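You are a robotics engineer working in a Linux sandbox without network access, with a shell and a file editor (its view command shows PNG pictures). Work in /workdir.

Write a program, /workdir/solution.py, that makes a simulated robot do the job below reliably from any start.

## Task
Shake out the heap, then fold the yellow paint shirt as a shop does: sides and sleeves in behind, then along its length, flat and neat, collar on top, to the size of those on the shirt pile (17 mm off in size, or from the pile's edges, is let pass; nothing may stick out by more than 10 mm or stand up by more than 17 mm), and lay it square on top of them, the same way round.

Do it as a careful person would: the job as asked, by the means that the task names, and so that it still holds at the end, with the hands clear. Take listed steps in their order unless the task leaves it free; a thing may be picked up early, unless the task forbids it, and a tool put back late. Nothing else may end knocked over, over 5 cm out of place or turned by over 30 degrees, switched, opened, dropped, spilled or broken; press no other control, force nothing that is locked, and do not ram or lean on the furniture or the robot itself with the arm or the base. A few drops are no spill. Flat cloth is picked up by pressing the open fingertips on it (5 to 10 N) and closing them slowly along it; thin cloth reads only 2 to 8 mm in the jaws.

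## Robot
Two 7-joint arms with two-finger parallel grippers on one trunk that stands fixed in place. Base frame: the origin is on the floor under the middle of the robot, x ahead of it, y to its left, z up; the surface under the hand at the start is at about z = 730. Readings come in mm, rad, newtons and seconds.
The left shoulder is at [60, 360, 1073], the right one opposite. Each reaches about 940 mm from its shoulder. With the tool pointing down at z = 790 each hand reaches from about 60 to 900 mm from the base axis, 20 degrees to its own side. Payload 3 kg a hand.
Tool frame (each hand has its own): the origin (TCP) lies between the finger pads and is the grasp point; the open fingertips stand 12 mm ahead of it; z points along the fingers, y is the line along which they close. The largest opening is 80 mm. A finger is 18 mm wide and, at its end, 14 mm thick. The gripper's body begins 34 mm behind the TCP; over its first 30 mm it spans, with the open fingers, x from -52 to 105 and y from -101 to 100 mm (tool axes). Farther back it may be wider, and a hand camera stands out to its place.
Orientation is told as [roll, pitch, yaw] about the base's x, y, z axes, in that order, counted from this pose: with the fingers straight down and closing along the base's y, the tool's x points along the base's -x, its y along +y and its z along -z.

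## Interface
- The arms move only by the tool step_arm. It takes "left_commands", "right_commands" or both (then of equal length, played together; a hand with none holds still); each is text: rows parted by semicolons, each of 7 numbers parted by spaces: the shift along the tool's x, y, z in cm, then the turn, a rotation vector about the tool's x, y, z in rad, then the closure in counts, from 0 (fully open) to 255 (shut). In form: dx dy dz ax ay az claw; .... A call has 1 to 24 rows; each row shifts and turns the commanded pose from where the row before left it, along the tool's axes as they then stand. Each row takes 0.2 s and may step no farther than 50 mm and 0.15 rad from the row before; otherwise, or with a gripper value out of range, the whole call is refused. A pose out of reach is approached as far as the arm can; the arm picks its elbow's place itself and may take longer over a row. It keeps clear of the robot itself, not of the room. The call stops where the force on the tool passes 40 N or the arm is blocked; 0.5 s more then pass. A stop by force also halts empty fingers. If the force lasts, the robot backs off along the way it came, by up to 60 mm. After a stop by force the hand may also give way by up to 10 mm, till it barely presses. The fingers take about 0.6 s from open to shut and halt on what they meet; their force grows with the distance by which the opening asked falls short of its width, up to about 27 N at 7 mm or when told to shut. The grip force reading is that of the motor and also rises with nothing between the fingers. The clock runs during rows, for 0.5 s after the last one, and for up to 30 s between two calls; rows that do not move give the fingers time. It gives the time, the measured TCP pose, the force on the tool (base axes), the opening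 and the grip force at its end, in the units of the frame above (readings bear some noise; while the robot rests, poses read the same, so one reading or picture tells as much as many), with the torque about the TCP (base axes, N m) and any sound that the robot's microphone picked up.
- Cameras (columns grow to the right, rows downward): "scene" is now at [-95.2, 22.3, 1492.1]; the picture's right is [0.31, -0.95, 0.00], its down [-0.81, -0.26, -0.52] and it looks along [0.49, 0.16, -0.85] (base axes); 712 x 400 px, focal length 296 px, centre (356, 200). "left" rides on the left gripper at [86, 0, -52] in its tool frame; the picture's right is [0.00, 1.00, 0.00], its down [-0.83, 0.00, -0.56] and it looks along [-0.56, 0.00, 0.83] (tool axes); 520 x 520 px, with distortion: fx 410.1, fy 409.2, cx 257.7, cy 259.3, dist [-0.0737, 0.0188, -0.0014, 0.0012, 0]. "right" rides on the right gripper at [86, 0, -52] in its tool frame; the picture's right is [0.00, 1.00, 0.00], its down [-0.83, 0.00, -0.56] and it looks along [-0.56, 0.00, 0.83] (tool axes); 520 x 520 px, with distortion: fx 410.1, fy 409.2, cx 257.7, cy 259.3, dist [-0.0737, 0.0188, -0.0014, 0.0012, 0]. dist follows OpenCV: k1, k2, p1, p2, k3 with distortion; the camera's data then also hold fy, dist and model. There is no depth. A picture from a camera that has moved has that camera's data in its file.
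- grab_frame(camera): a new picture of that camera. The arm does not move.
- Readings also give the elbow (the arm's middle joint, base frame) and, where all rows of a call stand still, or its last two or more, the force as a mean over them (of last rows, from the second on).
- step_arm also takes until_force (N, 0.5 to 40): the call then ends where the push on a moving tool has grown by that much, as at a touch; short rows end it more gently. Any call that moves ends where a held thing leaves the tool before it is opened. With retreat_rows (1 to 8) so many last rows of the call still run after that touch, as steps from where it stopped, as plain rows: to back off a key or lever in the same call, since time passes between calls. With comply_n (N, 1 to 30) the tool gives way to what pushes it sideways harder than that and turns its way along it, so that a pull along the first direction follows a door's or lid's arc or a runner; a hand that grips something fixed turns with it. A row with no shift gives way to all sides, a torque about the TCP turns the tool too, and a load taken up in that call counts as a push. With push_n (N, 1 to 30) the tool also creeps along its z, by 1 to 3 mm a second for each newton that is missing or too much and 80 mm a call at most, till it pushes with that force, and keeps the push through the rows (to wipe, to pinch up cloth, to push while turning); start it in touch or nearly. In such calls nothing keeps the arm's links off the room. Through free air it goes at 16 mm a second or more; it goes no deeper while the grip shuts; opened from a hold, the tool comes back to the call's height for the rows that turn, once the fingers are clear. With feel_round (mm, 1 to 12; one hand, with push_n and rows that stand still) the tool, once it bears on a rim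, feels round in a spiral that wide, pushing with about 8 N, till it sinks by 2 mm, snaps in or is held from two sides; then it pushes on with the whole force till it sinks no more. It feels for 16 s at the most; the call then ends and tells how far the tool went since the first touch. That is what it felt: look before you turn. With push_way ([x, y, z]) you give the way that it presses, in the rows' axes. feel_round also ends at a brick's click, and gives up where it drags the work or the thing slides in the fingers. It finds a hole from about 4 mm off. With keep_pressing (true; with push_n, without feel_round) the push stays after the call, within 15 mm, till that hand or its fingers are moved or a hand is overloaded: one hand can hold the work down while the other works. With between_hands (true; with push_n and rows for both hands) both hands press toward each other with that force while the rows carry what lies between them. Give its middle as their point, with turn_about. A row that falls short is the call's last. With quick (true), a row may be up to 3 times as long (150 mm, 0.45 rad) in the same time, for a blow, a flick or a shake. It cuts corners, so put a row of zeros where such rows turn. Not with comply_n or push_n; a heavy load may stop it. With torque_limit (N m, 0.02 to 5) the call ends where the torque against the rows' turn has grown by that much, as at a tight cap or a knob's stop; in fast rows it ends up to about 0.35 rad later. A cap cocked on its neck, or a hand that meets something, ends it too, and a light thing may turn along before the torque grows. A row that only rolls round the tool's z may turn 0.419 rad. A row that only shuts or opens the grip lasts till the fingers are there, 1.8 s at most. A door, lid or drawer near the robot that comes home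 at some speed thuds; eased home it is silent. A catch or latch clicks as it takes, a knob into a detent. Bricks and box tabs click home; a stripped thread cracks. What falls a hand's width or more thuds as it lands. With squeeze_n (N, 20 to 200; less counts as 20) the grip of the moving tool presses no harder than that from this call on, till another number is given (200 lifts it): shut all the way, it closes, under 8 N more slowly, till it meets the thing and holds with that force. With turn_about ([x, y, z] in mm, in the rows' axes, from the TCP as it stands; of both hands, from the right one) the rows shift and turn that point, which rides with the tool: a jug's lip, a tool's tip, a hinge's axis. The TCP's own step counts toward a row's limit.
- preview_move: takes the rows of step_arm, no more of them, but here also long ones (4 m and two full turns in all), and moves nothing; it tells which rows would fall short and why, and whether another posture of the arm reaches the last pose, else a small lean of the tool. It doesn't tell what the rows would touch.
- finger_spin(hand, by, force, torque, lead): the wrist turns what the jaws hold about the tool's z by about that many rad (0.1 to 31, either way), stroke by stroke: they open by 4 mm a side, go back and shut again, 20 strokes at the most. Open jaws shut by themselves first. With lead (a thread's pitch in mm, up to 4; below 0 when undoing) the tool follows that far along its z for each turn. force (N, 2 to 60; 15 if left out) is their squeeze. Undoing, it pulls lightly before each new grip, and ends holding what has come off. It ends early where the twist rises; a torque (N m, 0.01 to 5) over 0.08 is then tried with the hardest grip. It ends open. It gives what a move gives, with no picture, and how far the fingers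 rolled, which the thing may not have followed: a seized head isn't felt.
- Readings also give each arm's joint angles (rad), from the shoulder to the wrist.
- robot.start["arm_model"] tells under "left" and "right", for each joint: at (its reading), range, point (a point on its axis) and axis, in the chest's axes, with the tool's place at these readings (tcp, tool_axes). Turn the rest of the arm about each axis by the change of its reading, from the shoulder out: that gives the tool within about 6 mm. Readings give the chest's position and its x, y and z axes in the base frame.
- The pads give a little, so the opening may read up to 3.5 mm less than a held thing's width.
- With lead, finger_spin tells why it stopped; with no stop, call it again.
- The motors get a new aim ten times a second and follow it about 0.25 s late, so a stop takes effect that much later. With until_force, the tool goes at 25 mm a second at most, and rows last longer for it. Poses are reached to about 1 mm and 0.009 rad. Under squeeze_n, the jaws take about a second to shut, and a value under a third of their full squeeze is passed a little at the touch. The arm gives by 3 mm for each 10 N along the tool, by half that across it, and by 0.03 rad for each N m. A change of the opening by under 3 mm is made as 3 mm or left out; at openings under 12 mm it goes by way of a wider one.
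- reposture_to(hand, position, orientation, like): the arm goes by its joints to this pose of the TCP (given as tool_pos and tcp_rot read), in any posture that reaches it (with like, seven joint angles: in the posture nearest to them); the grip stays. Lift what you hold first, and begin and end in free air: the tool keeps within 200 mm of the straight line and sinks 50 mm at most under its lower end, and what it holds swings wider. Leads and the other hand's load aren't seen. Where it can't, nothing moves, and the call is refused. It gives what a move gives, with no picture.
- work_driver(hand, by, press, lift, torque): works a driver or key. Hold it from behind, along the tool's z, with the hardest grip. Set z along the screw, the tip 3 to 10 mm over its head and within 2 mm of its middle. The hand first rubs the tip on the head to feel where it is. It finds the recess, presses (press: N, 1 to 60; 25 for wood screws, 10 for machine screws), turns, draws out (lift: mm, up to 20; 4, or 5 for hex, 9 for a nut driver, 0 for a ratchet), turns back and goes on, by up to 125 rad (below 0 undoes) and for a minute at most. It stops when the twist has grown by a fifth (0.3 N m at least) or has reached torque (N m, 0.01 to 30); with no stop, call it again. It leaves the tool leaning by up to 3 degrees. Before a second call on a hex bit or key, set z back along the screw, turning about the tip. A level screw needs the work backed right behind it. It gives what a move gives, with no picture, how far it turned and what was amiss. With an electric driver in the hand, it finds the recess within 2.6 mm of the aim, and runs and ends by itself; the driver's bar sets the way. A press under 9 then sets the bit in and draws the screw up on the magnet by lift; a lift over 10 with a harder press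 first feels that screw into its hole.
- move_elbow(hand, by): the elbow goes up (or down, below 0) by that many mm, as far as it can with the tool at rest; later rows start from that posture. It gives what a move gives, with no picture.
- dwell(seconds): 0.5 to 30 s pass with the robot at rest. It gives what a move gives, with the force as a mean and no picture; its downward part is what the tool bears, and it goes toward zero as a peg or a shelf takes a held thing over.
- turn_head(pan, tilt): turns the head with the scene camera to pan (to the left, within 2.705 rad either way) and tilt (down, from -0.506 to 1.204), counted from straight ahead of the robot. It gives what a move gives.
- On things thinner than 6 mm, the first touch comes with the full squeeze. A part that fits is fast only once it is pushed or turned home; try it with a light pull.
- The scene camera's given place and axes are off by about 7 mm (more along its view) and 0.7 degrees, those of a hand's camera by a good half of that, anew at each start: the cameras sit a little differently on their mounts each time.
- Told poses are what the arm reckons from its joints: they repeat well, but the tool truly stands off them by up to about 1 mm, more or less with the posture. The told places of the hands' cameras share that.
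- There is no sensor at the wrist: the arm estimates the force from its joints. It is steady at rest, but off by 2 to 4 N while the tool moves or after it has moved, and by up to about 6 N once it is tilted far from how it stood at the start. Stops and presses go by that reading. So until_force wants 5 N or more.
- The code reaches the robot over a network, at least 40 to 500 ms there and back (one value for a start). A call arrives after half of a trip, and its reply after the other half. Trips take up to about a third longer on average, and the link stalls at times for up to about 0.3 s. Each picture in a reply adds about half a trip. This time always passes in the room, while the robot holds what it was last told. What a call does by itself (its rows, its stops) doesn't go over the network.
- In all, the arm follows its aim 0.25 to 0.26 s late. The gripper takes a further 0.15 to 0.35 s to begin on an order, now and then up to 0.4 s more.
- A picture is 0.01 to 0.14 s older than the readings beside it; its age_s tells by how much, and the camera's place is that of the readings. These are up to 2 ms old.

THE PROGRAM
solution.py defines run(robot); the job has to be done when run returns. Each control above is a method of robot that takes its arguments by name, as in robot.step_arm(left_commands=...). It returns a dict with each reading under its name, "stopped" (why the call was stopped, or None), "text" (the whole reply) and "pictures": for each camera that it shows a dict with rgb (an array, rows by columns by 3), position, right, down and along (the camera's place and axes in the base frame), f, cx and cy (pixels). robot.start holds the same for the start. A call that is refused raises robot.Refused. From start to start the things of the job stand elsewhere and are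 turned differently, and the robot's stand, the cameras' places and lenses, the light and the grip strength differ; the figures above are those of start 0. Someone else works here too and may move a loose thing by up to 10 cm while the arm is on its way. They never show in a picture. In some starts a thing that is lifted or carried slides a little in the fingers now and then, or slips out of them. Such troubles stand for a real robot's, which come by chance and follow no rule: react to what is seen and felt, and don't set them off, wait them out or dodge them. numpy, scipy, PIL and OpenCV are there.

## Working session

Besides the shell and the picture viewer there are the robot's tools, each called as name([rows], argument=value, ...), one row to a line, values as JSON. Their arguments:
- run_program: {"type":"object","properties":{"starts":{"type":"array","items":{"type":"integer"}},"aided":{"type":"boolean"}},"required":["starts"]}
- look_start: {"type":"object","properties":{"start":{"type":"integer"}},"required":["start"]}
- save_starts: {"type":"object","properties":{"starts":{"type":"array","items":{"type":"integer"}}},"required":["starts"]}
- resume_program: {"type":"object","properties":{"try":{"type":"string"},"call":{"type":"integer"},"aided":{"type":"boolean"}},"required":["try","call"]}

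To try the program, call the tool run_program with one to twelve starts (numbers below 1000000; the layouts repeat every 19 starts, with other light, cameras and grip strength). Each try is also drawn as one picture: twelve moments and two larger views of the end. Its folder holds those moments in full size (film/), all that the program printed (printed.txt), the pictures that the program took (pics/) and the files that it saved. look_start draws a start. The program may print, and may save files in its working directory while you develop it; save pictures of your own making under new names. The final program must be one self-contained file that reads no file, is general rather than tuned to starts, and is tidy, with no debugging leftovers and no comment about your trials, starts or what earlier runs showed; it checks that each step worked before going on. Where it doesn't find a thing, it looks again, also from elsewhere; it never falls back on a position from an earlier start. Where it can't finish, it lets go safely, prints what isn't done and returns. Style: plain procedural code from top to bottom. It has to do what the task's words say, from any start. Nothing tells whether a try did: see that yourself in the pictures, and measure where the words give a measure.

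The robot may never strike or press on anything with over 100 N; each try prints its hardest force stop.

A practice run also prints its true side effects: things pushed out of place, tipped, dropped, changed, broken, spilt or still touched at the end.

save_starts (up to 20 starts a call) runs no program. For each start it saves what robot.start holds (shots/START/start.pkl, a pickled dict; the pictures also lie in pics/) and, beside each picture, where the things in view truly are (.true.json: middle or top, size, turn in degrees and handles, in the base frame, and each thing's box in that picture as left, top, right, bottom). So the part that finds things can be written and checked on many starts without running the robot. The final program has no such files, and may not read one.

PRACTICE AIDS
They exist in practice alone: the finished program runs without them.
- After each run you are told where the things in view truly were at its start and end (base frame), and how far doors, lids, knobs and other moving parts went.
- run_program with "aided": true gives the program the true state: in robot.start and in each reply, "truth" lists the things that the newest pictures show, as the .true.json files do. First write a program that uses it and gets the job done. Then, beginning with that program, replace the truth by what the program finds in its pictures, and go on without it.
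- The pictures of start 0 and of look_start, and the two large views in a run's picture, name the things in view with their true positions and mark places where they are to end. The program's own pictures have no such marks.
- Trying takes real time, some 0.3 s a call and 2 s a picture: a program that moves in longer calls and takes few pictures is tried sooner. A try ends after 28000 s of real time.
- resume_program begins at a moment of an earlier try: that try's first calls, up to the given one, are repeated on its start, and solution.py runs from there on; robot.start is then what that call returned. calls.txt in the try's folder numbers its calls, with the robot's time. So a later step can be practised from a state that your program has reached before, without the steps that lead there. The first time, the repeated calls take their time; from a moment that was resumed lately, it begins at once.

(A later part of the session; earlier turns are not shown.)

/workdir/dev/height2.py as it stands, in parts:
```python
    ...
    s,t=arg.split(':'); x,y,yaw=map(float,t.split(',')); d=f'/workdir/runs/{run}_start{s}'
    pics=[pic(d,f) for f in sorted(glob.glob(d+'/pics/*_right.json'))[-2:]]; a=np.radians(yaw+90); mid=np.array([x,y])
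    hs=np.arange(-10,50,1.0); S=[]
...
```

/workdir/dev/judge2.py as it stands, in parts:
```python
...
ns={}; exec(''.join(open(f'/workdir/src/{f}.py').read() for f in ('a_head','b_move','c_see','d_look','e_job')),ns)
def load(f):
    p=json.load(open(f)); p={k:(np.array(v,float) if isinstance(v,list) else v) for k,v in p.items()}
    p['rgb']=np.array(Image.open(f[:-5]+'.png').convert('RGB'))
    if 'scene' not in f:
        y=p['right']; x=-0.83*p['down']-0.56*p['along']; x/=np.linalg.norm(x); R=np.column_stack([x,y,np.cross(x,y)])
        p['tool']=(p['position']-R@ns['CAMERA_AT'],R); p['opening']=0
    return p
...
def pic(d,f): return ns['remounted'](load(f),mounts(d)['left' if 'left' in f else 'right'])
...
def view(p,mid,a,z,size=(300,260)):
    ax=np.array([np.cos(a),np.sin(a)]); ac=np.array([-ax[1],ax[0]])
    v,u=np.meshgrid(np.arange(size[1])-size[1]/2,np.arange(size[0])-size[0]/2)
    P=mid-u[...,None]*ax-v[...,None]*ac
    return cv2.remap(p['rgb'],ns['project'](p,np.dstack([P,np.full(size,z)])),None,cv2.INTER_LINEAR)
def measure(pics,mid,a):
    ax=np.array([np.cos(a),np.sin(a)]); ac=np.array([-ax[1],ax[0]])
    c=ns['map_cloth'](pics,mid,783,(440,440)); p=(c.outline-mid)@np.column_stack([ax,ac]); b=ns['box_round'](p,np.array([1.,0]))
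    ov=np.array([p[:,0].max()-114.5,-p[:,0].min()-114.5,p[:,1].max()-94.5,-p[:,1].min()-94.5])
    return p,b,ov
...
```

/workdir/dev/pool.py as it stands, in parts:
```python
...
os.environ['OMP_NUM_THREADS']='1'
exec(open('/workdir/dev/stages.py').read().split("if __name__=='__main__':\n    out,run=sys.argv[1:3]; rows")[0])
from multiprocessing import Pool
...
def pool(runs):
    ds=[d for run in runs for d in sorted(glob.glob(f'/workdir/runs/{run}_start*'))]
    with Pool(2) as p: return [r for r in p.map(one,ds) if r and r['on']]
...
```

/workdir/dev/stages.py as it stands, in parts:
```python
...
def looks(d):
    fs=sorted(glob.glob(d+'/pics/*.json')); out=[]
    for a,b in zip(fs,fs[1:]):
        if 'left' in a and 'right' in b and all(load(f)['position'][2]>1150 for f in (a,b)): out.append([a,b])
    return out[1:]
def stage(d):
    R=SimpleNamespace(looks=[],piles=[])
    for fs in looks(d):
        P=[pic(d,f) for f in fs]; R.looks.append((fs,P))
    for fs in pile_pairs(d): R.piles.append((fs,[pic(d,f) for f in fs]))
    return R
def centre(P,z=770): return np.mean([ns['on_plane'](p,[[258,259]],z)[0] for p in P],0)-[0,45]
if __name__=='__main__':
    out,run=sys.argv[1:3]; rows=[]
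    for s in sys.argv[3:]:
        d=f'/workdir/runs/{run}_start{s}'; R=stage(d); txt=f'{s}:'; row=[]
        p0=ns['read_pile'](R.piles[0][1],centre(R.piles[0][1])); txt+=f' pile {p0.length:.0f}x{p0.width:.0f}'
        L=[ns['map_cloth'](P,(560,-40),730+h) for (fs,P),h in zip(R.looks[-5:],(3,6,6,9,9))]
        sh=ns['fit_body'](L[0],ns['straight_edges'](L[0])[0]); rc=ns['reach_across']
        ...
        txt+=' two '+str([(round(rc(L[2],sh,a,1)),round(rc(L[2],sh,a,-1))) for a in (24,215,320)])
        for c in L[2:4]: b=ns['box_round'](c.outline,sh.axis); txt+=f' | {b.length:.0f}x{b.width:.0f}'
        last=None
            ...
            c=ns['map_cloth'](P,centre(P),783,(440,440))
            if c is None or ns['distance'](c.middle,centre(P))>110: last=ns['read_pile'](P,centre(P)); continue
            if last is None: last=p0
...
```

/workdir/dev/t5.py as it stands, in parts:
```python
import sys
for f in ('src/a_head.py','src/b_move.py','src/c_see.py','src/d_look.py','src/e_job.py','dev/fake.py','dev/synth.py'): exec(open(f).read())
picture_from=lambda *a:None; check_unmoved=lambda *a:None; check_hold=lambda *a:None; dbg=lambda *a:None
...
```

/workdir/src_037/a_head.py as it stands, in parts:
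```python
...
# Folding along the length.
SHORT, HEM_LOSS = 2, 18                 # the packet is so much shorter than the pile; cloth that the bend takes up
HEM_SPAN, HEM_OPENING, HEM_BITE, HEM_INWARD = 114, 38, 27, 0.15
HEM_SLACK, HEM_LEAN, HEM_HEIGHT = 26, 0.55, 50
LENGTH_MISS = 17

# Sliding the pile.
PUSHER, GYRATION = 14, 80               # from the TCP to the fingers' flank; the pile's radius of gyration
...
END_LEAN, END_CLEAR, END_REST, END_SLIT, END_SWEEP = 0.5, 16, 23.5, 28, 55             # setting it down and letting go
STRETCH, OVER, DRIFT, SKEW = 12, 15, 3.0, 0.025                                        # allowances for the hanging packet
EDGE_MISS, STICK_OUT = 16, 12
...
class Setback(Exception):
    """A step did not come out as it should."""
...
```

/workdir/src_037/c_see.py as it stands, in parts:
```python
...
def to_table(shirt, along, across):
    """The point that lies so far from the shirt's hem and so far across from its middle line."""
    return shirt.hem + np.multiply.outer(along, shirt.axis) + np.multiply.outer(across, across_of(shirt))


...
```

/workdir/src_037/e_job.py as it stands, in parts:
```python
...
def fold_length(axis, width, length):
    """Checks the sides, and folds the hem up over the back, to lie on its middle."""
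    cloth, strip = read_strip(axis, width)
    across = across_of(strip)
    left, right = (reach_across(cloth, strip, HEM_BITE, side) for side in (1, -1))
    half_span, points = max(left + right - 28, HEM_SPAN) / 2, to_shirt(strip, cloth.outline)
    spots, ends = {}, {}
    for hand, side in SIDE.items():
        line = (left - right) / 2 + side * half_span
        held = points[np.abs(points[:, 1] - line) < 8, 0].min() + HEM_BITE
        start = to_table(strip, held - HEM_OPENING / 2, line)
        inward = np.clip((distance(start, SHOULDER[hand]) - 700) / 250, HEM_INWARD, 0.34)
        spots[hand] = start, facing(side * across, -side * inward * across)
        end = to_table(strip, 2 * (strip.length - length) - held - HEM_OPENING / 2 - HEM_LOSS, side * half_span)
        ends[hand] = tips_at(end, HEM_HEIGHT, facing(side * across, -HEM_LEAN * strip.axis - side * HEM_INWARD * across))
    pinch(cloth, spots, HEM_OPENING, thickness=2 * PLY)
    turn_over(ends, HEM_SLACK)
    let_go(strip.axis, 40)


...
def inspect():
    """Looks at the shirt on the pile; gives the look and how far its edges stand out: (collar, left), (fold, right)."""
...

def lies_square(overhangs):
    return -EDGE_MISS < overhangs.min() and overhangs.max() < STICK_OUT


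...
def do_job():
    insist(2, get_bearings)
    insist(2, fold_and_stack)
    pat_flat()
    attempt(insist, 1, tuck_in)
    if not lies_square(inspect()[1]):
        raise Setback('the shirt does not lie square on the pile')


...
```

View /tmp/h37.png

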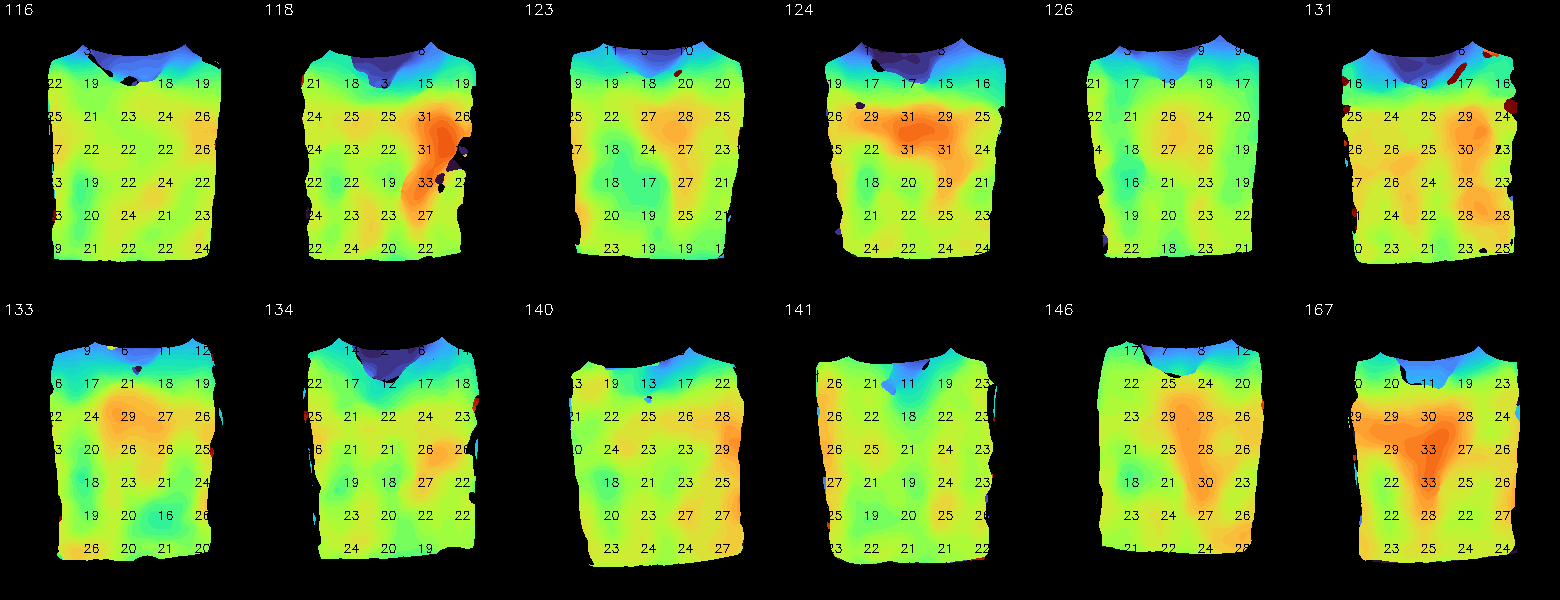

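View /workdir/runs/037_start133/film.png

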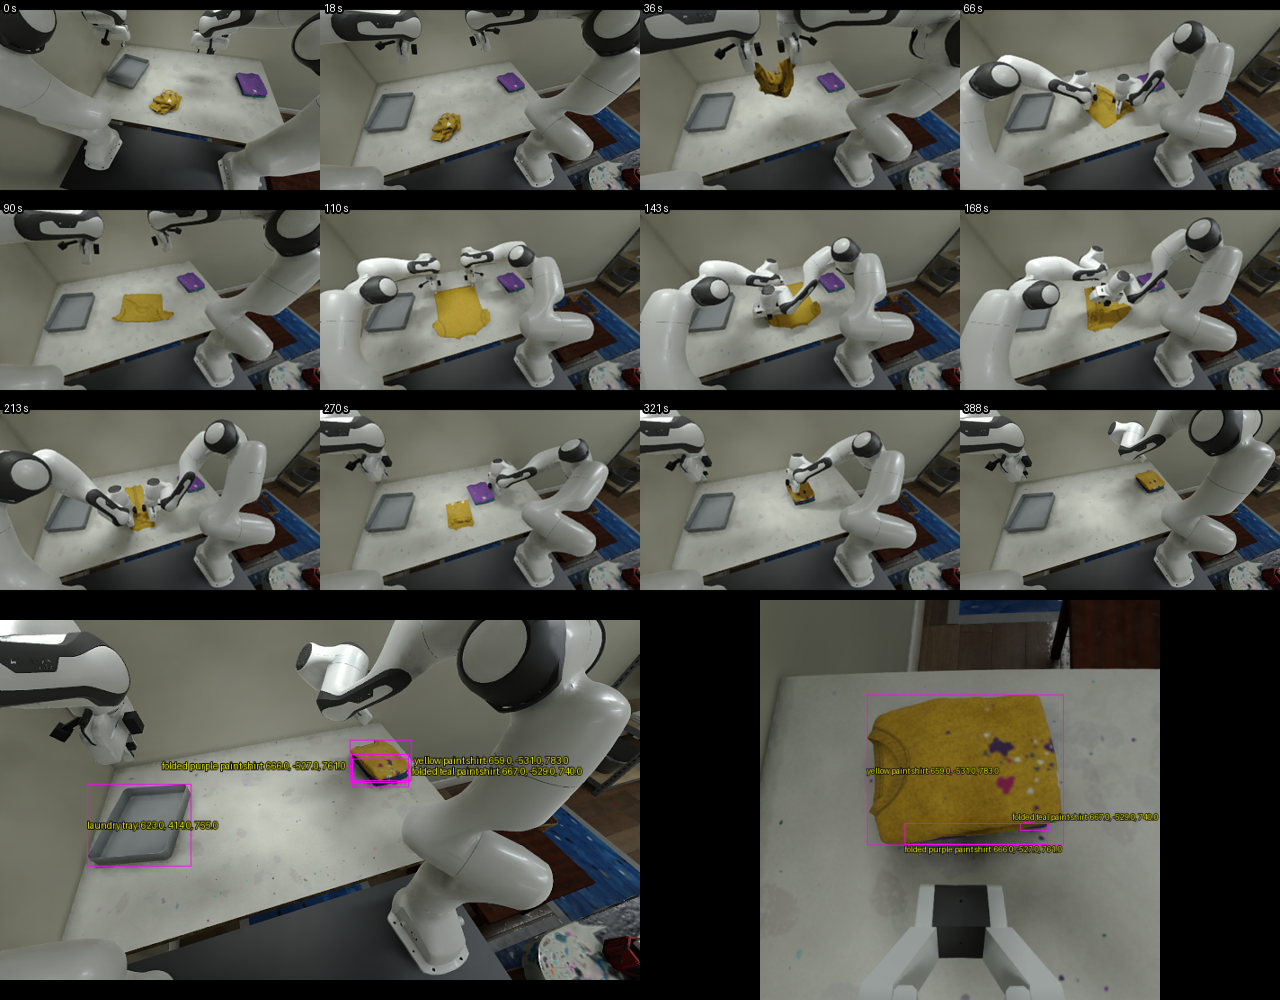

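```bash
cd /workdir; cat > /tmp/z.py <<'EOF'
exec(open('/workdir/dev/stages.py').read().split("if __name__=='__main__':\n    out,run=sys.argv[1:3]; rows")[0])
rows=[]
for s,(x,y,yaw) in {133:(666,-527,-83),141:(829,-490,-79),146:(665,-490,-111),140:(707,-532,-105)}.items():
    d=f'/workdir/runs/037_start{s}'; R=stage(d); row=[]; txt=''
    L=[(P,ns['map_cloth'](P,(560,-40),736)) for fs,P in R.looks[-7:]]; L=[(P,c) for P,c in L if c and c.area<100000][:3]
    for P,c in L:
        b=ns['box_round'](c.outline,np.array([-1.,0])); txt+=f' {b.length:.0f}x{b.width:.0f}'
        row.append(cv2.resize(view(P[0],b.middle,np.arctan2(b.axis[1],b.axis[0]),738,(460,230)),(165,330),interpolation=cv2.INTER_AREA))
    row.append(cv2.resize(view(P[1],b.middle,np.arctan2(b.axis[1],b.axis[0]),745,(300,260)),(286,330)))
    on=[(P,centre(P)) for fs,P in R.piles[1:] if (c:=ns['map_cloth'](P,centre(P),783,(440,440))) and ns['distance'](c.middle,centre(P))<110]
    P,c0=on[0]; b=ns['box_round'](ns['map_cloth'](P,c0,783,(440,440)).outline,np.array([1.,0])); txt+=f' laid {b.length:.0f}x{b.width:.0f}'
    row.append(cv2.resize(view(P[0],b.middle,np.arctan2(b.axis[1],b.axis[0]),786),(286,330)))
    a=np.radians(yaw+90); mid=np.array([x,y],float)
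    for z in (795,777):
        im=view(on[-1][0][0],mid,a,z); cv2.rectangle(im,(130-94,150-114),(130+94,150+114),(0,0,255),1); row.append(cv2.resize(np.clip(im*1.3,0,255).astype(np.uint8),(286,330)))
    cv2.putText(row[0],str(s),(3,14),0,0.5,(255,0,0),1); rows.append(np.hstack(row)); print(s,txt)
Image.fromarray(np.vstack(rows)).save('/tmp/z.png')
EOF
python /tmp/z.py
```

```text
133  434x168 429x179 227x179 laid 235x184
141  441x183 441x183 215x184 laid 228x196
146  441x173 440x177 221x176 laid 225x177
140  448x177 447x177 220x178 laid 226x188
```

View /tmp/z.png

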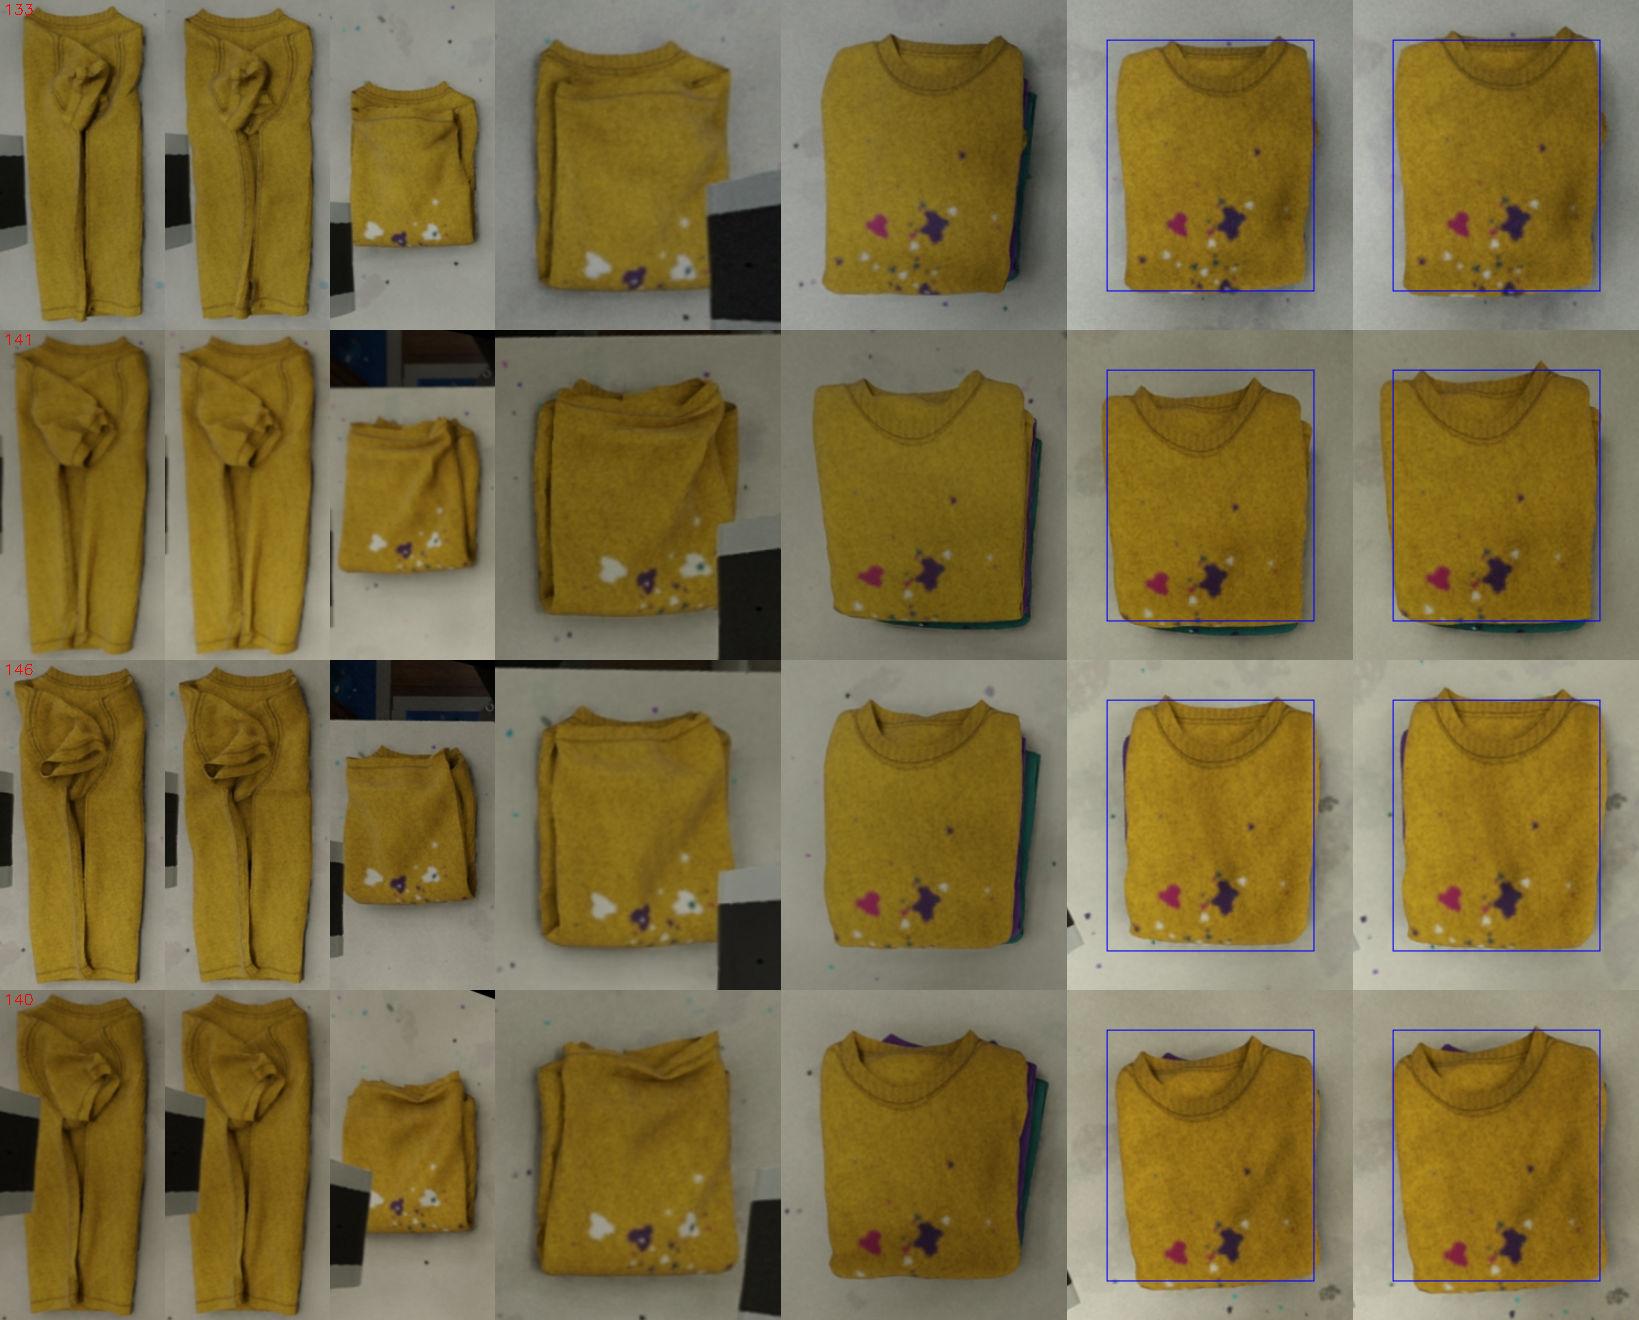

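```bash
cd /workdir; cat > /tmp/z.py <<'EOF'
exec(open('/workdir/dev/pool.py').read().split("if __name__=='__main__':\n    Rs=")[0])
Rs=pool(['030','032','034','035'])
X=np.array([(r['box'][2][0],r['box'][3][0],r['final'][0],r['pile'][0]) for r in Rs])
print('means',X.mean(0).round(1),'sd',X.std(0).round(1)); print(np.corrcoef(X.T).round(2)); print('final on strip',np.polyfit(X[:,0],X[:,2],1),'packet on strip',np.polyfit(X[:,0],X[:,1],1))
print(sorted((round(a),round(b),round(c)) for a,b,c,_ in X))
E={116:(586,-499,-123),118:(650,-488,-77),123:(593,-496,-61),124:(610,-482,-106),126:(471,-566,-107),131:(512,-562,-71),133:(666,-527,-83),134:(650,-432,-59),140:(707,-532,-105),141:(829,-490,-79),146:(665,-490,-111),167:(820,-531,-103)}
ims=[]
for s,(x,y,yaw) in E.items():
    d=f'/workdir/runs/037_start{s}'; P=[pic(d,f) for f in sorted(glob.glob(d+'/pics/*_right.json'))[-2:]]; a=np.radians(yaw+90); mid=np.array([x,y],float)
    im=view(P[1],mid,a,777); im=np.clip(im*(200/np.percentile(im[...,0],60))**0.8,0,255).astype(np.uint8); cv2.rectangle(im,(130-94,150-114),(130+94,150+114),(0,0,255),1); cv2.putText(im,str(s),(3,14),0,0.5,(255,0,0),1); ims.append(im)
Image.fromarray(np.vstack([np.hstack(ims[i:i+6]) for i in (0,6)])).save('/tmp/z.png')
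EOF
python /tmp/z.py
```

```text
means [439.9 216.7 231.2 220.2] sd [3.  3.3 4.9 1.2]
[[ 1.   -0.25  0.05  0.09]
 [-0.25  1.    0.58  0.47]
 [ 0.05  0.58  1.    0.42]
 [ 0.09  0.47  0.42  1.  ]]
final on strip [7.85005124e-02 1.96657074e+02] packet on strip [-2.71640161e-01  3.36190627e+02]
[(434, 226, 233), (436, 214, 226), (436, 216, 227), (436, 216, 227), (436, 219, 227), (436, 220, 242), (437, 213, 235), (437, 217, 227), (437, 217, 232), (437, 218, 233), (437, 219, 228), (437, 220, 234), (438, 212, 223), (438, 212, 229), (438, 213, 230), (438, 217, 228), (438, 219, 237), (439, 216, 228), (439, 217, 232), (439, 218, 228), (439, 227, 244), (440, 212, 225), (440, 212, 228), (440, 213, 231), (440, 216, 227), (440, 220, 229), (440, 222, 235), (441, 213, 224), (441, 214, 227), (441, 215, 232), (441, 217, 236), (441, 218, 230), (441, 218, 234), (441, 218, 238), (441, 219, 235), (441, 220, 242), (442, 212, 229), (442, 216, 225), (442, 216, 230), (442, 216, 238), (443, 218, 232), (443, 222, 236), (444, 211, 232), (445, 214, 235), (446, 214, 225), (447, 215, 230), (448, 217, 232)]
```

View /tmp/z.png

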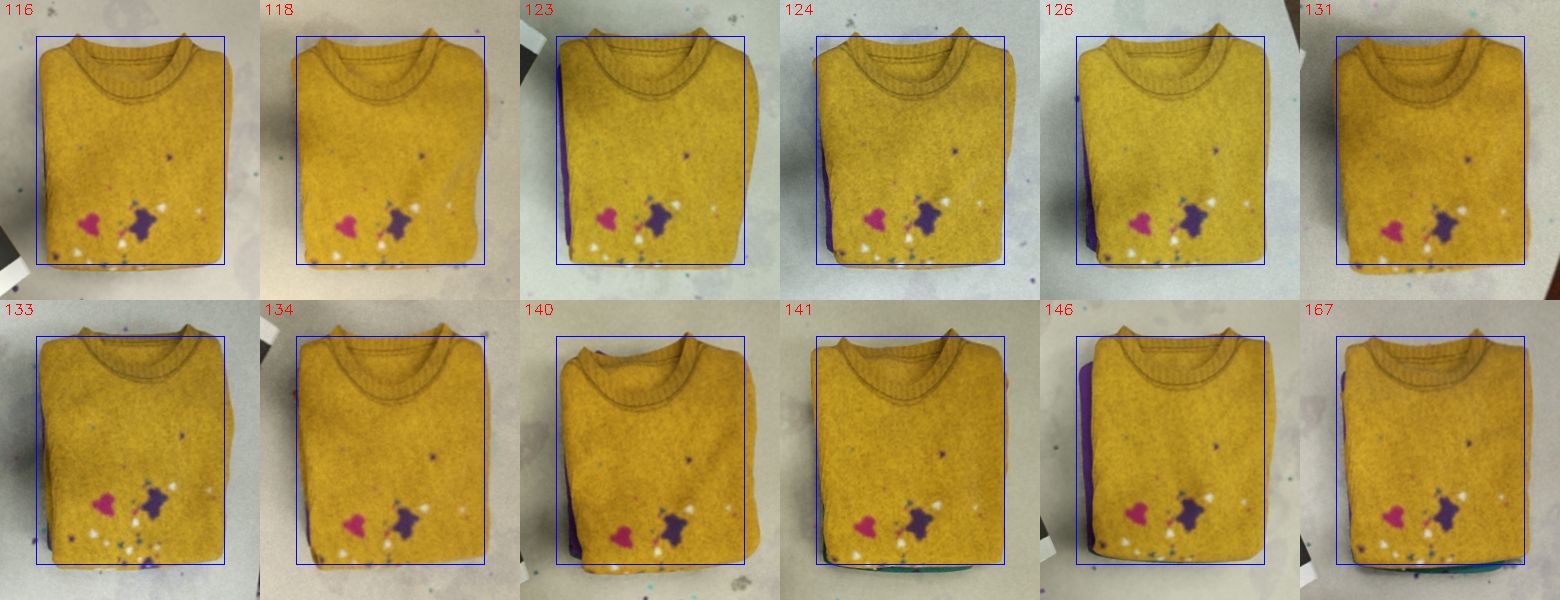

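```bash
cd /workdir; cat > /tmp/z.py <<'EOF'
exec(open('/workdir/dev/pool.py').read().split("if __name__=='__main__':\n    Rs=")[0])
def sl(q):
    f=[q[np.abs(q[:,1]-v)<6,0].min() for v in (55,-55)]; c=[q[(np.abs(q[:,1]-v)<25),0].max() for v in (52,-52)]
    m=[(q[np.abs(q[:,0]-u)<6,1].max()+q[np.abs(q[:,0]-u)<6,1].min())/2 for u in (65,-85)]
    return np.degrees([(f[1]-f[0])/110,(c[1]-c[0])/104,(m[0]-m[1])/150]).tolist()+m
for runs in (['030','032'],['034','035']):
    Rs=pool(runs)
    for k in (0,-1):
        A=np.array([sl(r['onout'][k]) for r in Rs]); print(runs,k,'fold/collar/mid slant deg, mid at collar end, at fold end',A.mean(0).round(1),A.std(0).round(1))
E={116:(586,-499,-123),118:(650,-488,-77),123:(593,-496,-61),124:(610,-482,-106),126:(471,-566,-107),131:(512,-562,-71),133:(666,-527,-83),134:(650,-432,-59),140:(707,-532,-105),141:(829,-490,-79),146:(665,-490,-111),167:(820,-531,-103)}
A=[]
for s,(x,y,yaw) in E.items():
    d=f'/workdir/runs/037_start{s}'; P=[pic(d,f) for f in sorted(glob.glob(d+'/pics/*_right.json'))[-2:]]
    A.append(sl(measure(P,np.array([x,y],float),np.radians(yaw+90))[0]))
A=np.array(A); print('037 final',A.mean(0).round(1),A.std(0).round(1))
EOF
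python /tmp/z.py
```

```text
['030', '032'] 0 fold/collar/mid slant deg, mid at collar end, at fold end [-0.7 -0.3 -1.4 -0.1  3.6] [1.9 2.2 1.6 4.3 3.4]
['030', '032'] -1 fold/collar/mid slant deg, mid at collar end, at fold end [ 0.1  0.6 -1.   0.7  3.4] [1.7 2.  1.3 3.4 3. ]
['034', '035'] 0 fold/collar/mid slant deg, mid at collar end, at fold end [ 1.8  1.5 -0.4  2.8  3.8] [1.5 2.6 2.2 5.1 3.9]
['034', '035'] -1 fold/collar/mid slant deg, mid at collar end, at fold end [ 2.1  2.2 -0.2  3.4  3.8] [1.5 2.4 2.3 4.6 4. ]
037 final [ 1.5  3.1  0.5 -2.3 -3.7] [1.7 2.6 1.6 3.9 4. ]
```

```bash
cd /workdir; python - <<'EOF'
def sub(p,pairs):
    s=open(p).read()
    for a,b in pairs:
        assert s.count(a)==1,a
        s=s.replace(a,b)
    open(p,'w').write(s)
sub('src/a_head.py',[
("SHORT, HEM_LOSS = 2, 18 ","SHORT, HEM_LOSS = 4, 18 "),
("HEM_SLACK, HEM_LEAN, HEM_HEIGHT = 26, 0.55, 50\n","HEM_SLACK, HEM_LEAN, HEM_HEIGHT = 26, 0.55, 50\nHEM_ASIDE = 5                           # the hem goes so far to the left, as it swings back when the packet is turned over\nFULL_LENGTH = 437                       # a strip that looks shorter has wrinkles, which come out when it hangs\n"),
("12, 15, 3.0, 0.025 ","12, 15, 3.5, 0.012 "),
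])
sub('src/e_job.py',[
("    spots, ends = {}, {}\n","    crease, spots, ends = max(strip.length, FULL_LENGTH) - length, {}, {}\n"),
("to_table(strip, 2 * (strip.length - length) - held - HEM_OPENING / 2 - HEM_LOSS, side * half_span)","to_table(strip, 2 * crease - held - HEM_OPENING / 2 - HEM_LOSS, side * half_span + HEM_ASIDE)"),
('''def lies_square(overhangs):
    return -EDGE_MISS < overhangs.min() and overhangs.max() < STICK_OUT
''','''def check_stack():
    overhangs = inspect()[1]
    if np.abs(overhangs.sum(0)).max() > EDGE_MISS:
        raise Setback('the shirt lies on the pile, but is not of its size')
    if overhangs.min() < -EDGE_MISS or overhangs.max() > STICK_OUT:
        raise Setback('the shirt does not lie square on the pile')
'''),
('''    if not lies_square(inspect()[1]):
        raise Setback('the shirt does not lie square on the pile')
''','''    check_stack()
'''),
])
EOF
cat src/a_head.py src/b_move.py src/c_see.py src/d_look.py src/e_job.py > solution.py; python -m py_compile solution.py; diff solution_037.py solution.py; grep -n lies_square solution.py; python - <<'EOF'
import sys,pickle,glob
exec(open('/workdir/dev/stages.py').read().split("if __name__=='__main__':\n    out,run=sys.argv[1:3]; rows")[0])
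d='/workdir/runs/035_start127'; r=pickle.load(open(d+'/pool.pkl','rb'))
ns['look']=lambda h=3: ns['map_cloth']([pic(d,f) for f in r['files'][2]],(560,-40),730+h)
ns['pinch']=lambda c,sp,*a,**k: print({h:np.round(v[0]) for h,v in sp.items()}); ns['turn_over']=lambda e,s: print({h:np.round(v[0]) for h,v in e.items()}); ns['let_go']=lambda *a:None
ns['fold_length'](r['axis'],174,216)
for ov in ([[0,-5],[1,-14]],[[3,2],[1,-4]],[[13,2],[1,-4]]):
    ns['inspect']=lambda: (None,np.array(ov))
    try: ns['check_stack'](); print('ok')
    except ns['Setback'] as e: print(e)
EOF
```

```text
50c50
< SHORT, HEM_LOSS = 2, 18                 # the packet is so much shorter than the pile; cloth that the bend takes up
---
> SHORT, HEM_LOSS = 4, 18                 # the packet is so much shorter than the pile; cloth that the bend takes up
52a53,54
> HEM_ASIDE = 5                           # the hem goes so far to the left, as it swings back when the packet is turned over
> FULL_LENGTH = 437                       # a strip that looks shorter has wrinkles, which come out when it hangs
65c67
< STRETCH, OVER, DRIFT, SKEW = 12, 15, 3.0, 0.025                                        # allowances for the hanging packet
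---
> STRETCH, OVER, DRIFT, SKEW = 12, 15, 3.5, 0.012                                        # allowances for the hanging packet
989c991
<     spots, ends = {}, {}
---
>     crease, spots, ends = max(strip.length, FULL_LENGTH) - length, {}, {}
996c998
<         end = to_table(strip, 2 * (strip.length - length) - held - HEM_OPENING / 2 - HEM_LOSS, side * half_span)
---
>         end = to_table(strip, 2 * crease - held - HEM_OPENING / 2 - HEM_LOSS, side * half_span + HEM_ASIDE)
1219,1220c1221,1226
< def lies_square(overhangs):
<     return -EDGE_MISS < overhangs.min() and overhangs.max() < STICK_OUT
---
> def check_stack():
>     overhangs = inspect()[1]
>     if np.abs(overhangs.sum(0)).max() > EDGE_MISS:
>         raise Setback('the shirt lies on the pile, but is not of its size')
>     if overhangs.min() < -EDGE_MISS or overhangs.max() > STICK_OUT:
>         raise Setback('the shirt does not lie square on the pile')
1308,1309c1314
<     if not lies_square(inspect()[1]):
<         raise Setback('the shirt does not lie square on the pile')
---
>     check_stack()
{'left': array([757.,  15.]), 'right': array([757., -99.])}
{'left': array([380.,  12., 791.]), 'right': array([ 382., -105.,  791.])}
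the shirt lies on the pile, but is not of its size
ok
the shirt does not lie square on the pile
```

run_program(starts=[119,125,128,132,135,136,137,139,145,149,150,152])

```text
start 119: the program ran to its end; ended at 481 s after 219 calls; force stops 0; side effects: none; picture: runs/038_start119/film.png
truly, at the start (base frame, mm): yellow paint shirt middle [391.0, 127.0, 762.0], its own corners (two of the hem, then the upper outer ends) [[312.0, 123.0, 731.0], [384.0, 132.0, 731.0], [440.0, 29.0, 731.0], [336.0, 204.0, 731.0]], the middle of its top edge [475.0, 105.0, 735.0], 20% lying open
truly, at the end (base frame, mm): yellow paint shirt middle [539.0, -443.0, 781.0], its own corners (two of the hem, then the upper outer ends) [[632.0, -372.0, 777.0], [607.0, -547.0, 746.0], [602.0, -481.0, 777.0], [587.0, -484.0, 782.0]], the middle of its top edge [661.0, -456.0, 770.0], 33% lying open; folded purple paint shirt middle [542.0, -438.0, 761.0], turned -97.0 degrees; folded teal paint shirt middle [543.0, -449.0, 740.0], turned -98.0 degrees
Not done: the shirt lies on the pile, but is not of its size

start 125: the program ran to its end; ended at 426 s after 240 calls; force stops 0; side effects: none; picture: runs/038_start125/film.png
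truly, at the start (base frame, mm): yellow paint shirt middle [391.0, 127.0, 762.0], its own corners (two of the hem, then the upper outer ends) [[312.0, 123.0, 731.0], [384.0, 132.0, 731.0], [440.0, 29.0, 731.0], [336.0, 204.0, 731.0]], the middle of its top edge [475.0, 105.0, 735.0], 20% lying open; laundry tray middle [662.0, 495.0, 755.0], turned -5.0 degrees
truly, at the end (base frame, mm): yellow paint shirt middle [622.0, -416.0, 783.0], its own corners (two of the hem, then the upper outer ends) [[693.0, -353.0, 777.0], [723.0, -423.0, 783.0], [634.0, -398.0, 782.0], [642.0, -414.0, 791.0]], the middle of its top edge [743.0, -403.0, 772.0], 29% lying open; folded purple paint shirt middle [629.0, -414.0, 761.0], turned -72.0 degrees; folded teal paint shirt middle [631.0, -418.0, 740.0], turned -74.0 degrees
Not done: the shirt lies on the pile, but is not of its size

start 128: the program ran to its end; ended at 398 s after 220 calls; force stops 0; side effects: none; picture: runs/038_start128/film.png
truly, at the start (base frame, mm): yellow paint shirt middle [391.0, 77.0, 762.0], its own corners (two of the hem, then the upper outer ends) [[312.0, 73.0, 731.0], [384.0, 82.0, 731.0], [440.0, -21.0, 731.0], [336.0, 154.0, 731.0]], the middle of its top edge [475.0, 55.0, 735.0], 20% lying open; laundry tray middle [567.0, 446.0, 755.0], turned 3.0 degrees
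truly, at the end (base frame, mm): yellow paint shirt middle [670.0, -501.0, 783.0], its own corners (two of the hem, then the upper outer ends) [[770.0, -463.0, 774.0], [762.0, -551.0, 775.0], [703.0, -464.0, 781.0], [723.0, -552.0, 790.0]], the middle of its top edge [791.0, -505.0, 773.0], 29% lying open; folded purple paint shirt middle [682.0, -499.0, 761.0], turned -91.0 degrees; folded teal paint shirt middle [681.0, -508.0, 740.0], turned -93.0 degrees; laundry tray middle [567.0, 446.0, 755.0], turned 3.0 degrees

start 132: the program ran to its end; ended at 364 s after 209 calls; force stops 0; side effects: none; picture: runs/038_start132/film.png
truly, at the start (base frame, mm): yellow paint shirt middle [441.0, 127.0, 762.0], its own corners (two of the hem, then the upper outer ends) [[362.0, 123.0, 731.0], [434.0, 132.0, 731.0], [490.0, 29.0, 731.0], [386.0, 204.0, 731.0]], the middle of its top edge [525.0, 105.0, 735.0], 20% lying open; laundry tray middle [721.0, 492.0, 755.0], turned 4.0 degrees
truly, at the end (base frame, mm): yellow paint shirt middle [601.0, -468.0, 784.0], its own corners (two of the hem, then the upper outer ends) [[690.0, -460.0, 776.0], [679.0, -529.0, 776.0], [632.0, -439.0, 789.0], [613.0, -506.0, 796.0]], the middle of its top edge [719.0, -487.0, 773.0], 29% lying open; folded purple paint shirt middle [611.0, -472.0, 761.0], turned -100.0 degrees; folded teal paint shirt middle [609.0, -483.0, 740.0], turned -103.0 degrees

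start 135: the program ran to its end; ended at 375 s after 213 calls; force stops 0; side effects: none; picture: runs/038_start135/film.png
truly, at the start (base frame, mm): yellow paint shirt middle [391.0, 27.0, 762.0], its own corners (two of the hem, then the upper outer ends) [[312.0, 23.0, 731.0], [384.0, 32.0, 731.0], [440.0, -71.0, 731.0], [336.0, 104.0, 731.0]], the middle of its top edge [475.0, 5.0, 735.0], 20% lying open; laundry tray middle [654.0, 416.0, 755.0], turned 1.0 degrees; folded purple paint shirt middle [579.0, -509.0, 761.0], turned -123.0 degrees; folded teal paint shirt middle [572.0, -511.0, 740.0], turned -126.0 degrees
truly, at the end (base frame, mm): yellow paint shirt middle [574.0, -499.0, 785.0], its own corners (two of the hem, then the upper outer ends) [[655.0, -545.0, 776.0], [631.0, -570.0, 778.0], [622.0, -477.0, 780.0], [574.0, -561.0, 789.0]], the middle of its top edge [672.0, -564.0, 773.0], 27% lying open; folded purple paint shirt middle [586.0, -502.0, 761.0], turned -123.0 degrees; folded teal paint shirt middle [580.0, -502.0, 740.0], turned -126.0 degrees; laundry tray middle [654.0, 416.0, 755.0], turned 1.0 degrees

start 136: the program ran to its end; ended at 466 s after 233 calls; force stops 0; side effects: none; picture: runs/038_start136/film.png
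truly, at the start (base frame, mm): yellow paint shirt middle [485.0, 9.0, 762.0], its own corners (two of the hem, then the upper outer ends) [[564.0, 13.0, 731.0], [492.0, 4.0, 731.0], [436.0, 107.0, 731.0], [540.0, -68.0, 731.0]], the middle of its top edge [401.0, 31.0, 735.0], 20% lying open; laundry tray middle [727.0, 397.0, 755.0], turned 5.0 degrees; folded purple paint shirt middle [726.0, -529.0, 761.0], turned -56.0 degrees
truly, at the end (base frame, mm): yellow paint shirt middle [719.0, -523.0, 783.0], its own corners (two of the hem, then the upper outer ends) [[786.0, -450.0, 777.0], [825.0, -512.0, 775.0], [741.0, -476.0, 783.0], [786.0, -551.0, 790.0]], the middle of its top edge [798.0, -446.0, 775.0], 27% lying open; folded purple paint shirt middle [726.0, -519.0, 761.0], turned -58.0 degrees; folded teal paint shirt middle [727.0, -529.0, 740.0], turned -60.0 degrees

start 137: the program ran to its end; ended at 390 s after 219 calls; force stops 0; side effects: none; picture: runs/038_start137/film.png
truly, at the start (base frame, mm): yellow paint shirt middle [391.0, 27.0, 762.0], its own corners (two of the hem, then the upper outer ends) [[312.0, 23.0, 731.0], [384.0, 32.0, 731.0], [440.0, -71.0, 731.0], [336.0, 104.0, 731.0]], the middle of its top edge [475.0, 5.0, 735.0], 20% lying open; laundry tray middle [590.0, 397.0, 755.0], turned 10.0 degrees; folded purple paint shirt middle [647.0, -500.0, 761.0], turned -77.0 degrees; folded teal paint shirt middle [650.0, -502.0, 740.0], turned -79.0 degrees
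truly, at the end (base frame, mm): yellow paint shirt middle [633.0, -489.0, 783.0], its own corners (two of the hem, then the upper outer ends) [[721.0, -451.0, 773.0], [733.0, -515.0, 776.0], [643.0, -447.0, 783.0], [677.0, -501.0, 784.0]], the middle of its top edge [751.0, -464.0, 772.0], 28% lying open; folded purple paint shirt middle [640.0, -491.0, 761.0], turned -78.0 degrees; folded teal paint shirt middle [641.0, -492.0, 740.0], turned -80.0 degrees; laundry tray middle [590.0, 397.0, 755.0], turned 10.0 degrees

start 139: the program ran to its end; ended at 491 s after 241 calls; force stops 0; side effects: none; picture: runs/038_start139/film.png
truly, at the start (base frame, mm): yellow paint shirt middle [441.0, 27.0, 762.0], its own corners (two of the hem, then the upper outer ends) [[362.0, 23.0, 731.0], [434.0, 32.0, 731.0], [490.0, -71.0, 731.0], [386.0, 104.0, 731.0]], the middle of its top edge [525.0, 5.0, 735.0], 20% lying open; laundry tray middle [669.0, 366.0, 755.0], turned 13.0 degrees
truly, at the end (base frame, mm): yellow paint shirt middle [731.0, -491.0, 783.0], its own corners (two of the hem, then the upper outer ends) [[813.0, -445.0, 774.0], [823.0, -499.0, 781.0], [751.0, -437.0, 782.0], [794.0, -538.0, 788.0]], the middle of its top edge [848.0, -477.0, 773.0], 27% lying open; folded purple paint shirt middle [746.0, -492.0, 761.0], turned -80.0 degrees; folded teal paint shirt middle [748.0, -493.0, 740.0], turned -83.0 degrees; laundry tray middle [669.0, 366.0, 755.0], turned 13.0 degrees

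start 145: the program ran to its end; ended at 393 s after 218 calls; force stops 0; side effects: none; picture: runs/038_start145/film.png
truly, at the start (base frame, mm): yellow paint shirt middle [391.0, 27.0, 762.0], its own corners (two of the hem, then the upper outer ends) [[312.0, 23.0, 731.0], [384.0, 32.0, 731.0], [440.0, -71.0, 731.0], [336.0, 104.0, 731.0]], the middle of its top edge [475.0, 5.0, 735.0], 20% lying open; laundry tray middle [643.0, 382.0, 755.0], turned -17.0 degrees
truly, at the end (base frame, mm): yellow paint shirt middle [456.0, -563.0, 783.0], its own corners (two of the hem, then the upper outer ends) [[555.0, -572.0, 776.0], [532.0, -633.0, 777.0], [501.0, -534.0, 781.0], [479.0, -624.0, 788.0]], the middle of its top edge [568.0, -604.0, 773.0], 28% lying open; folded purple paint shirt middle [464.0, -567.0, 761.0], turned -108.0 degrees; folded teal paint shirt middle [459.0, -571.0, 740.0], turned -111.0 degrees; laundry tray middle [643.0, 382.0, 755.0], turned -17.0 degrees

start 149: the program ran to its end; ended at 444 s after 232 calls; force stops 0; side effects: none; picture: runs/038_start149/film.png
truly, at the start (base frame, mm): yellow paint shirt middle [485.0, 9.0, 762.0], its own corners (two of the hem, then the upper outer ends) [[564.0, 13.0, 731.0], [492.0, 4.0, 731.0], [436.0, 107.0, 731.0], [540.0, -68.0, 731.0]], the middle of its top edge [401.0, 31.0, 735.0], 20% lying open; laundry tray middle [688.0, 400.0, 755.0], turned -8.0 degrees
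truly, at the end (base frame, mm): yellow paint shirt middle [734.0, -588.0, 783.0], its own corners (two of the hem, then the upper outer ends) [[818.0, -547.0, 776.0], [828.0, -616.0, 778.0], [768.0, -539.0, 781.0], [763.0, -626.0, 785.0]], the middle of its top edge [851.0, -566.0, 772.0], 28% lying open; folded purple paint shirt middle [739.0, -584.0, 761.0], turned -82.0 degrees; folded teal paint shirt middle [741.0, -585.0, 740.0], turned -85.0 degrees

start 150: the program ran to its end; ended at 454 s after 219 calls; force stops 0; side effects: none; picture: runs/038_start150/film.png
truly, at the start (base frame, mm): yellow paint shirt middle [391.0, 27.0, 762.0], its own corners (two of the hem, then the upper outer ends) [[312.0, 23.0, 731.0], [384.0, 32.0, 731.0], [440.0, -71.0, 731.0], [336.0, 104.0, 731.0]], the middle of its top edge [475.0, 5.0, 735.0], 20% lying open; laundry tray middle [664.0, 403.0, 755.0], turned -6.0 degrees
truly, at the end (base frame, mm): yellow paint shirt middle [499.0, -566.0, 784.0], its own corners (two of the hem, then the upper outer ends) [[576.0, -514.0, 775.0], [601.0, -562.0, 774.0], [505.0, -523.0, 785.0], [557.0, -601.0, 793.0]], the middle of its top edge [612.0, -527.0, 773.0], 28% lying open; folded purple paint shirt middle [505.0, -566.0, 761.0], turned -71.0 degrees; folded teal paint shirt middle [506.0, -572.0, 740.0], turned -72.0 degrees; laundry tray middle [664.0, 403.0, 755.0], turned -6.0 degrees

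start 152: the program ran to its end; ended at 395 s after 228 calls; force stops 0; side effects: none; picture: runs/038_start152/film.png
truly, at the start (base frame, mm): yellow paint shirt middle [385.0, 59.0, 762.0], its own corners (two of the hem, then the upper outer ends) [[464.0, 63.0, 731.0], [392.0, 54.0, 731.0], [336.0, 157.0, 731.0], [440.0, -18.0, 731.0]], the middle of its top edge [301.0, 81.0, 735.0], 20% lying open; laundry tray middle [623.0, 414.0, 755.0], turned -12.0 degrees
truly, at the end (base frame, mm): yellow paint shirt middle [653.0, -523.0, 784.0], its own corners (two of the hem, then the upper outer ends) [[725.0, -480.0, 775.0], [738.0, -552.0, 776.0], [683.0, -502.0, 779.0], [706.0, -577.0, 790.0]], the middle of its top edge [776.0, -512.0, 771.0], 28% lying open; folded purple paint shirt middle [661.0, -525.0, 761.0], turned -84.0 degrees; folded teal paint shirt middle [662.0, -528.0, 740.0], turned -86.0 degrees; laundry tray middle [623.0, 414.0, 755.0], turned -12.0 degrees
```

```bash
cd /workdir; cp solution.py solution_038.py; cp -r src src_038; python dev/judge2.py /tmp/j38.png 038 119:542,-438,-97 125:629,-414,-72 128:682,-499,-91 132:611,-472,-100 135:586,-502,-123 136:726,-519,-58 137:640,-491,-78 139:746,-492,-80 145:464,-567,-108 149:739,-584,-82 150:505,-566,-71 152:661,-525,-84
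cat > dev/story.py <<'EOF'
"""usage: story.py out run starts... : every look of a run"""
import sys
exec(open('/workdir/dev/stages.py').read().split("if __name__=='__main__':\n    out,run=sys.argv[1:3]; rows")[0])
out,run=sys.argv[1:3]; rows=[]
for s in sys.argv[3:]:
    d=f'/workdir/runs/{run}_start{s}'; R=stage(d); row=[]; txt=''
    L=[(P,ns['map_cloth'](P,(560,-40),736)) for fs,P in R.looks]
    k=max(i for i,(P,c) in enumerate(L) if c and c.area>125000 and ns['box_round'](c.outline,np.array([-1.,0])).width>440)
    for P,c in L[k:k+5]:
        b=ns['box_round'](c.outline,np.array([-1.,0])); txt+=f' {b.length:.0f}x{b.width:.0f}'; w=int(b.width+40)
        row.append(cv2.resize(view(P[0 if b.length>300 else 1],b.middle,np.pi,738,(470,w)),(int(w*.75),352),interpolation=cv2.INTER_AREA))
    on=[(P,centre(P)) for fs,P in R.piles[1:] if (c:=ns['map_cloth'](P,centre(P),783,(440,440))) and ns['distance'](c.middle,centre(P))<110]
    for P,c0 in on:
        b=ns['box_round'](ns['map_cloth'](P,c0,783,(440,440)).outline,np.array([1.,0])); txt+=f' | {b.length:.0f}x{b.width:.0f}'
        if P is on[0][0]: row.append(cv2.resize(view(P[0],b.middle,np.arctan2(b.axis[1],b.axis[0]),786),(305,352)))
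    cv2.putText(row[0],str(s),(3,14),0,0.5,(255,0,0),1); rows.append(np.hstack(row)); print(s,txt)
W=max(r.shape[1] for r in rows); Image.fromarray(np.vstack([np.pad(r,((0,0),(0,W-r.shape[1]),(0,0))) for r in rows])).save(out)
EOF
python dev/story.py /tmp/s38.png 038 119 125
```

```text
119 over c/f/l/r [16. -4. 12. 26.] box 240x227 -0deg w [180. 217. 217.] Not done: the shirt lies on the pile, but is not of its size
125 over c/f/l/r [ 3.  1.  9. 10.] box 232x206 -3deg w [170. 198. 188.] Not done: the shirt lies on the pile, but is not of its size
128 over c/f/l/r [ 2.  4. -2.  6.] box 235x192 1deg w [170. 187. 191.] 
132 over c/f/l/r [ 0.  2.  1. -1.] box 231x190 0deg w [172. 186. 188.] 
135 over c/f/l/r [-2.  1. -9.  1.] box 226x180 1deg w [168. 173. 178.] 
136 over c/f/l/r [-5.  1.  3.  2.] box 223x195 2deg w [165. 187. 192.] 
137 over c/f/l/r [10. -4.  6. -3.] box 234x192 1deg w [172. 181. 188.] 
139 over c/f/l/r [-9.  7.  3. -6.] box 226x186 1deg w [163. 178. 186.] 
145 over c/f/l/r [ 4.  0. -2.  5.] box 232x191 -2deg w [164. 182. 191.] 
149 over c/f/l/r [-0. -2. -7.  4.] box 226x184 1deg w [165. 178. 183.] 
150 over c/f/l/r [ 8.  1. -0. -1.] box 235x185 3deg w [174. 182. 184.] 
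152 over c/f/l/r [ 1.  3.  1. -4.] box 232x186 0deg w [164. 177. 181.] 
119  436x499 440x333 442x182 442x182 221x186 | 241x230 | 242x231 | 240x219 | 240x219 | 240x228
125  436x455 443x335 443x178 438x180 219x180 | 233x208 | 232x208 | 233x205 | 233x205 | 232x206
```

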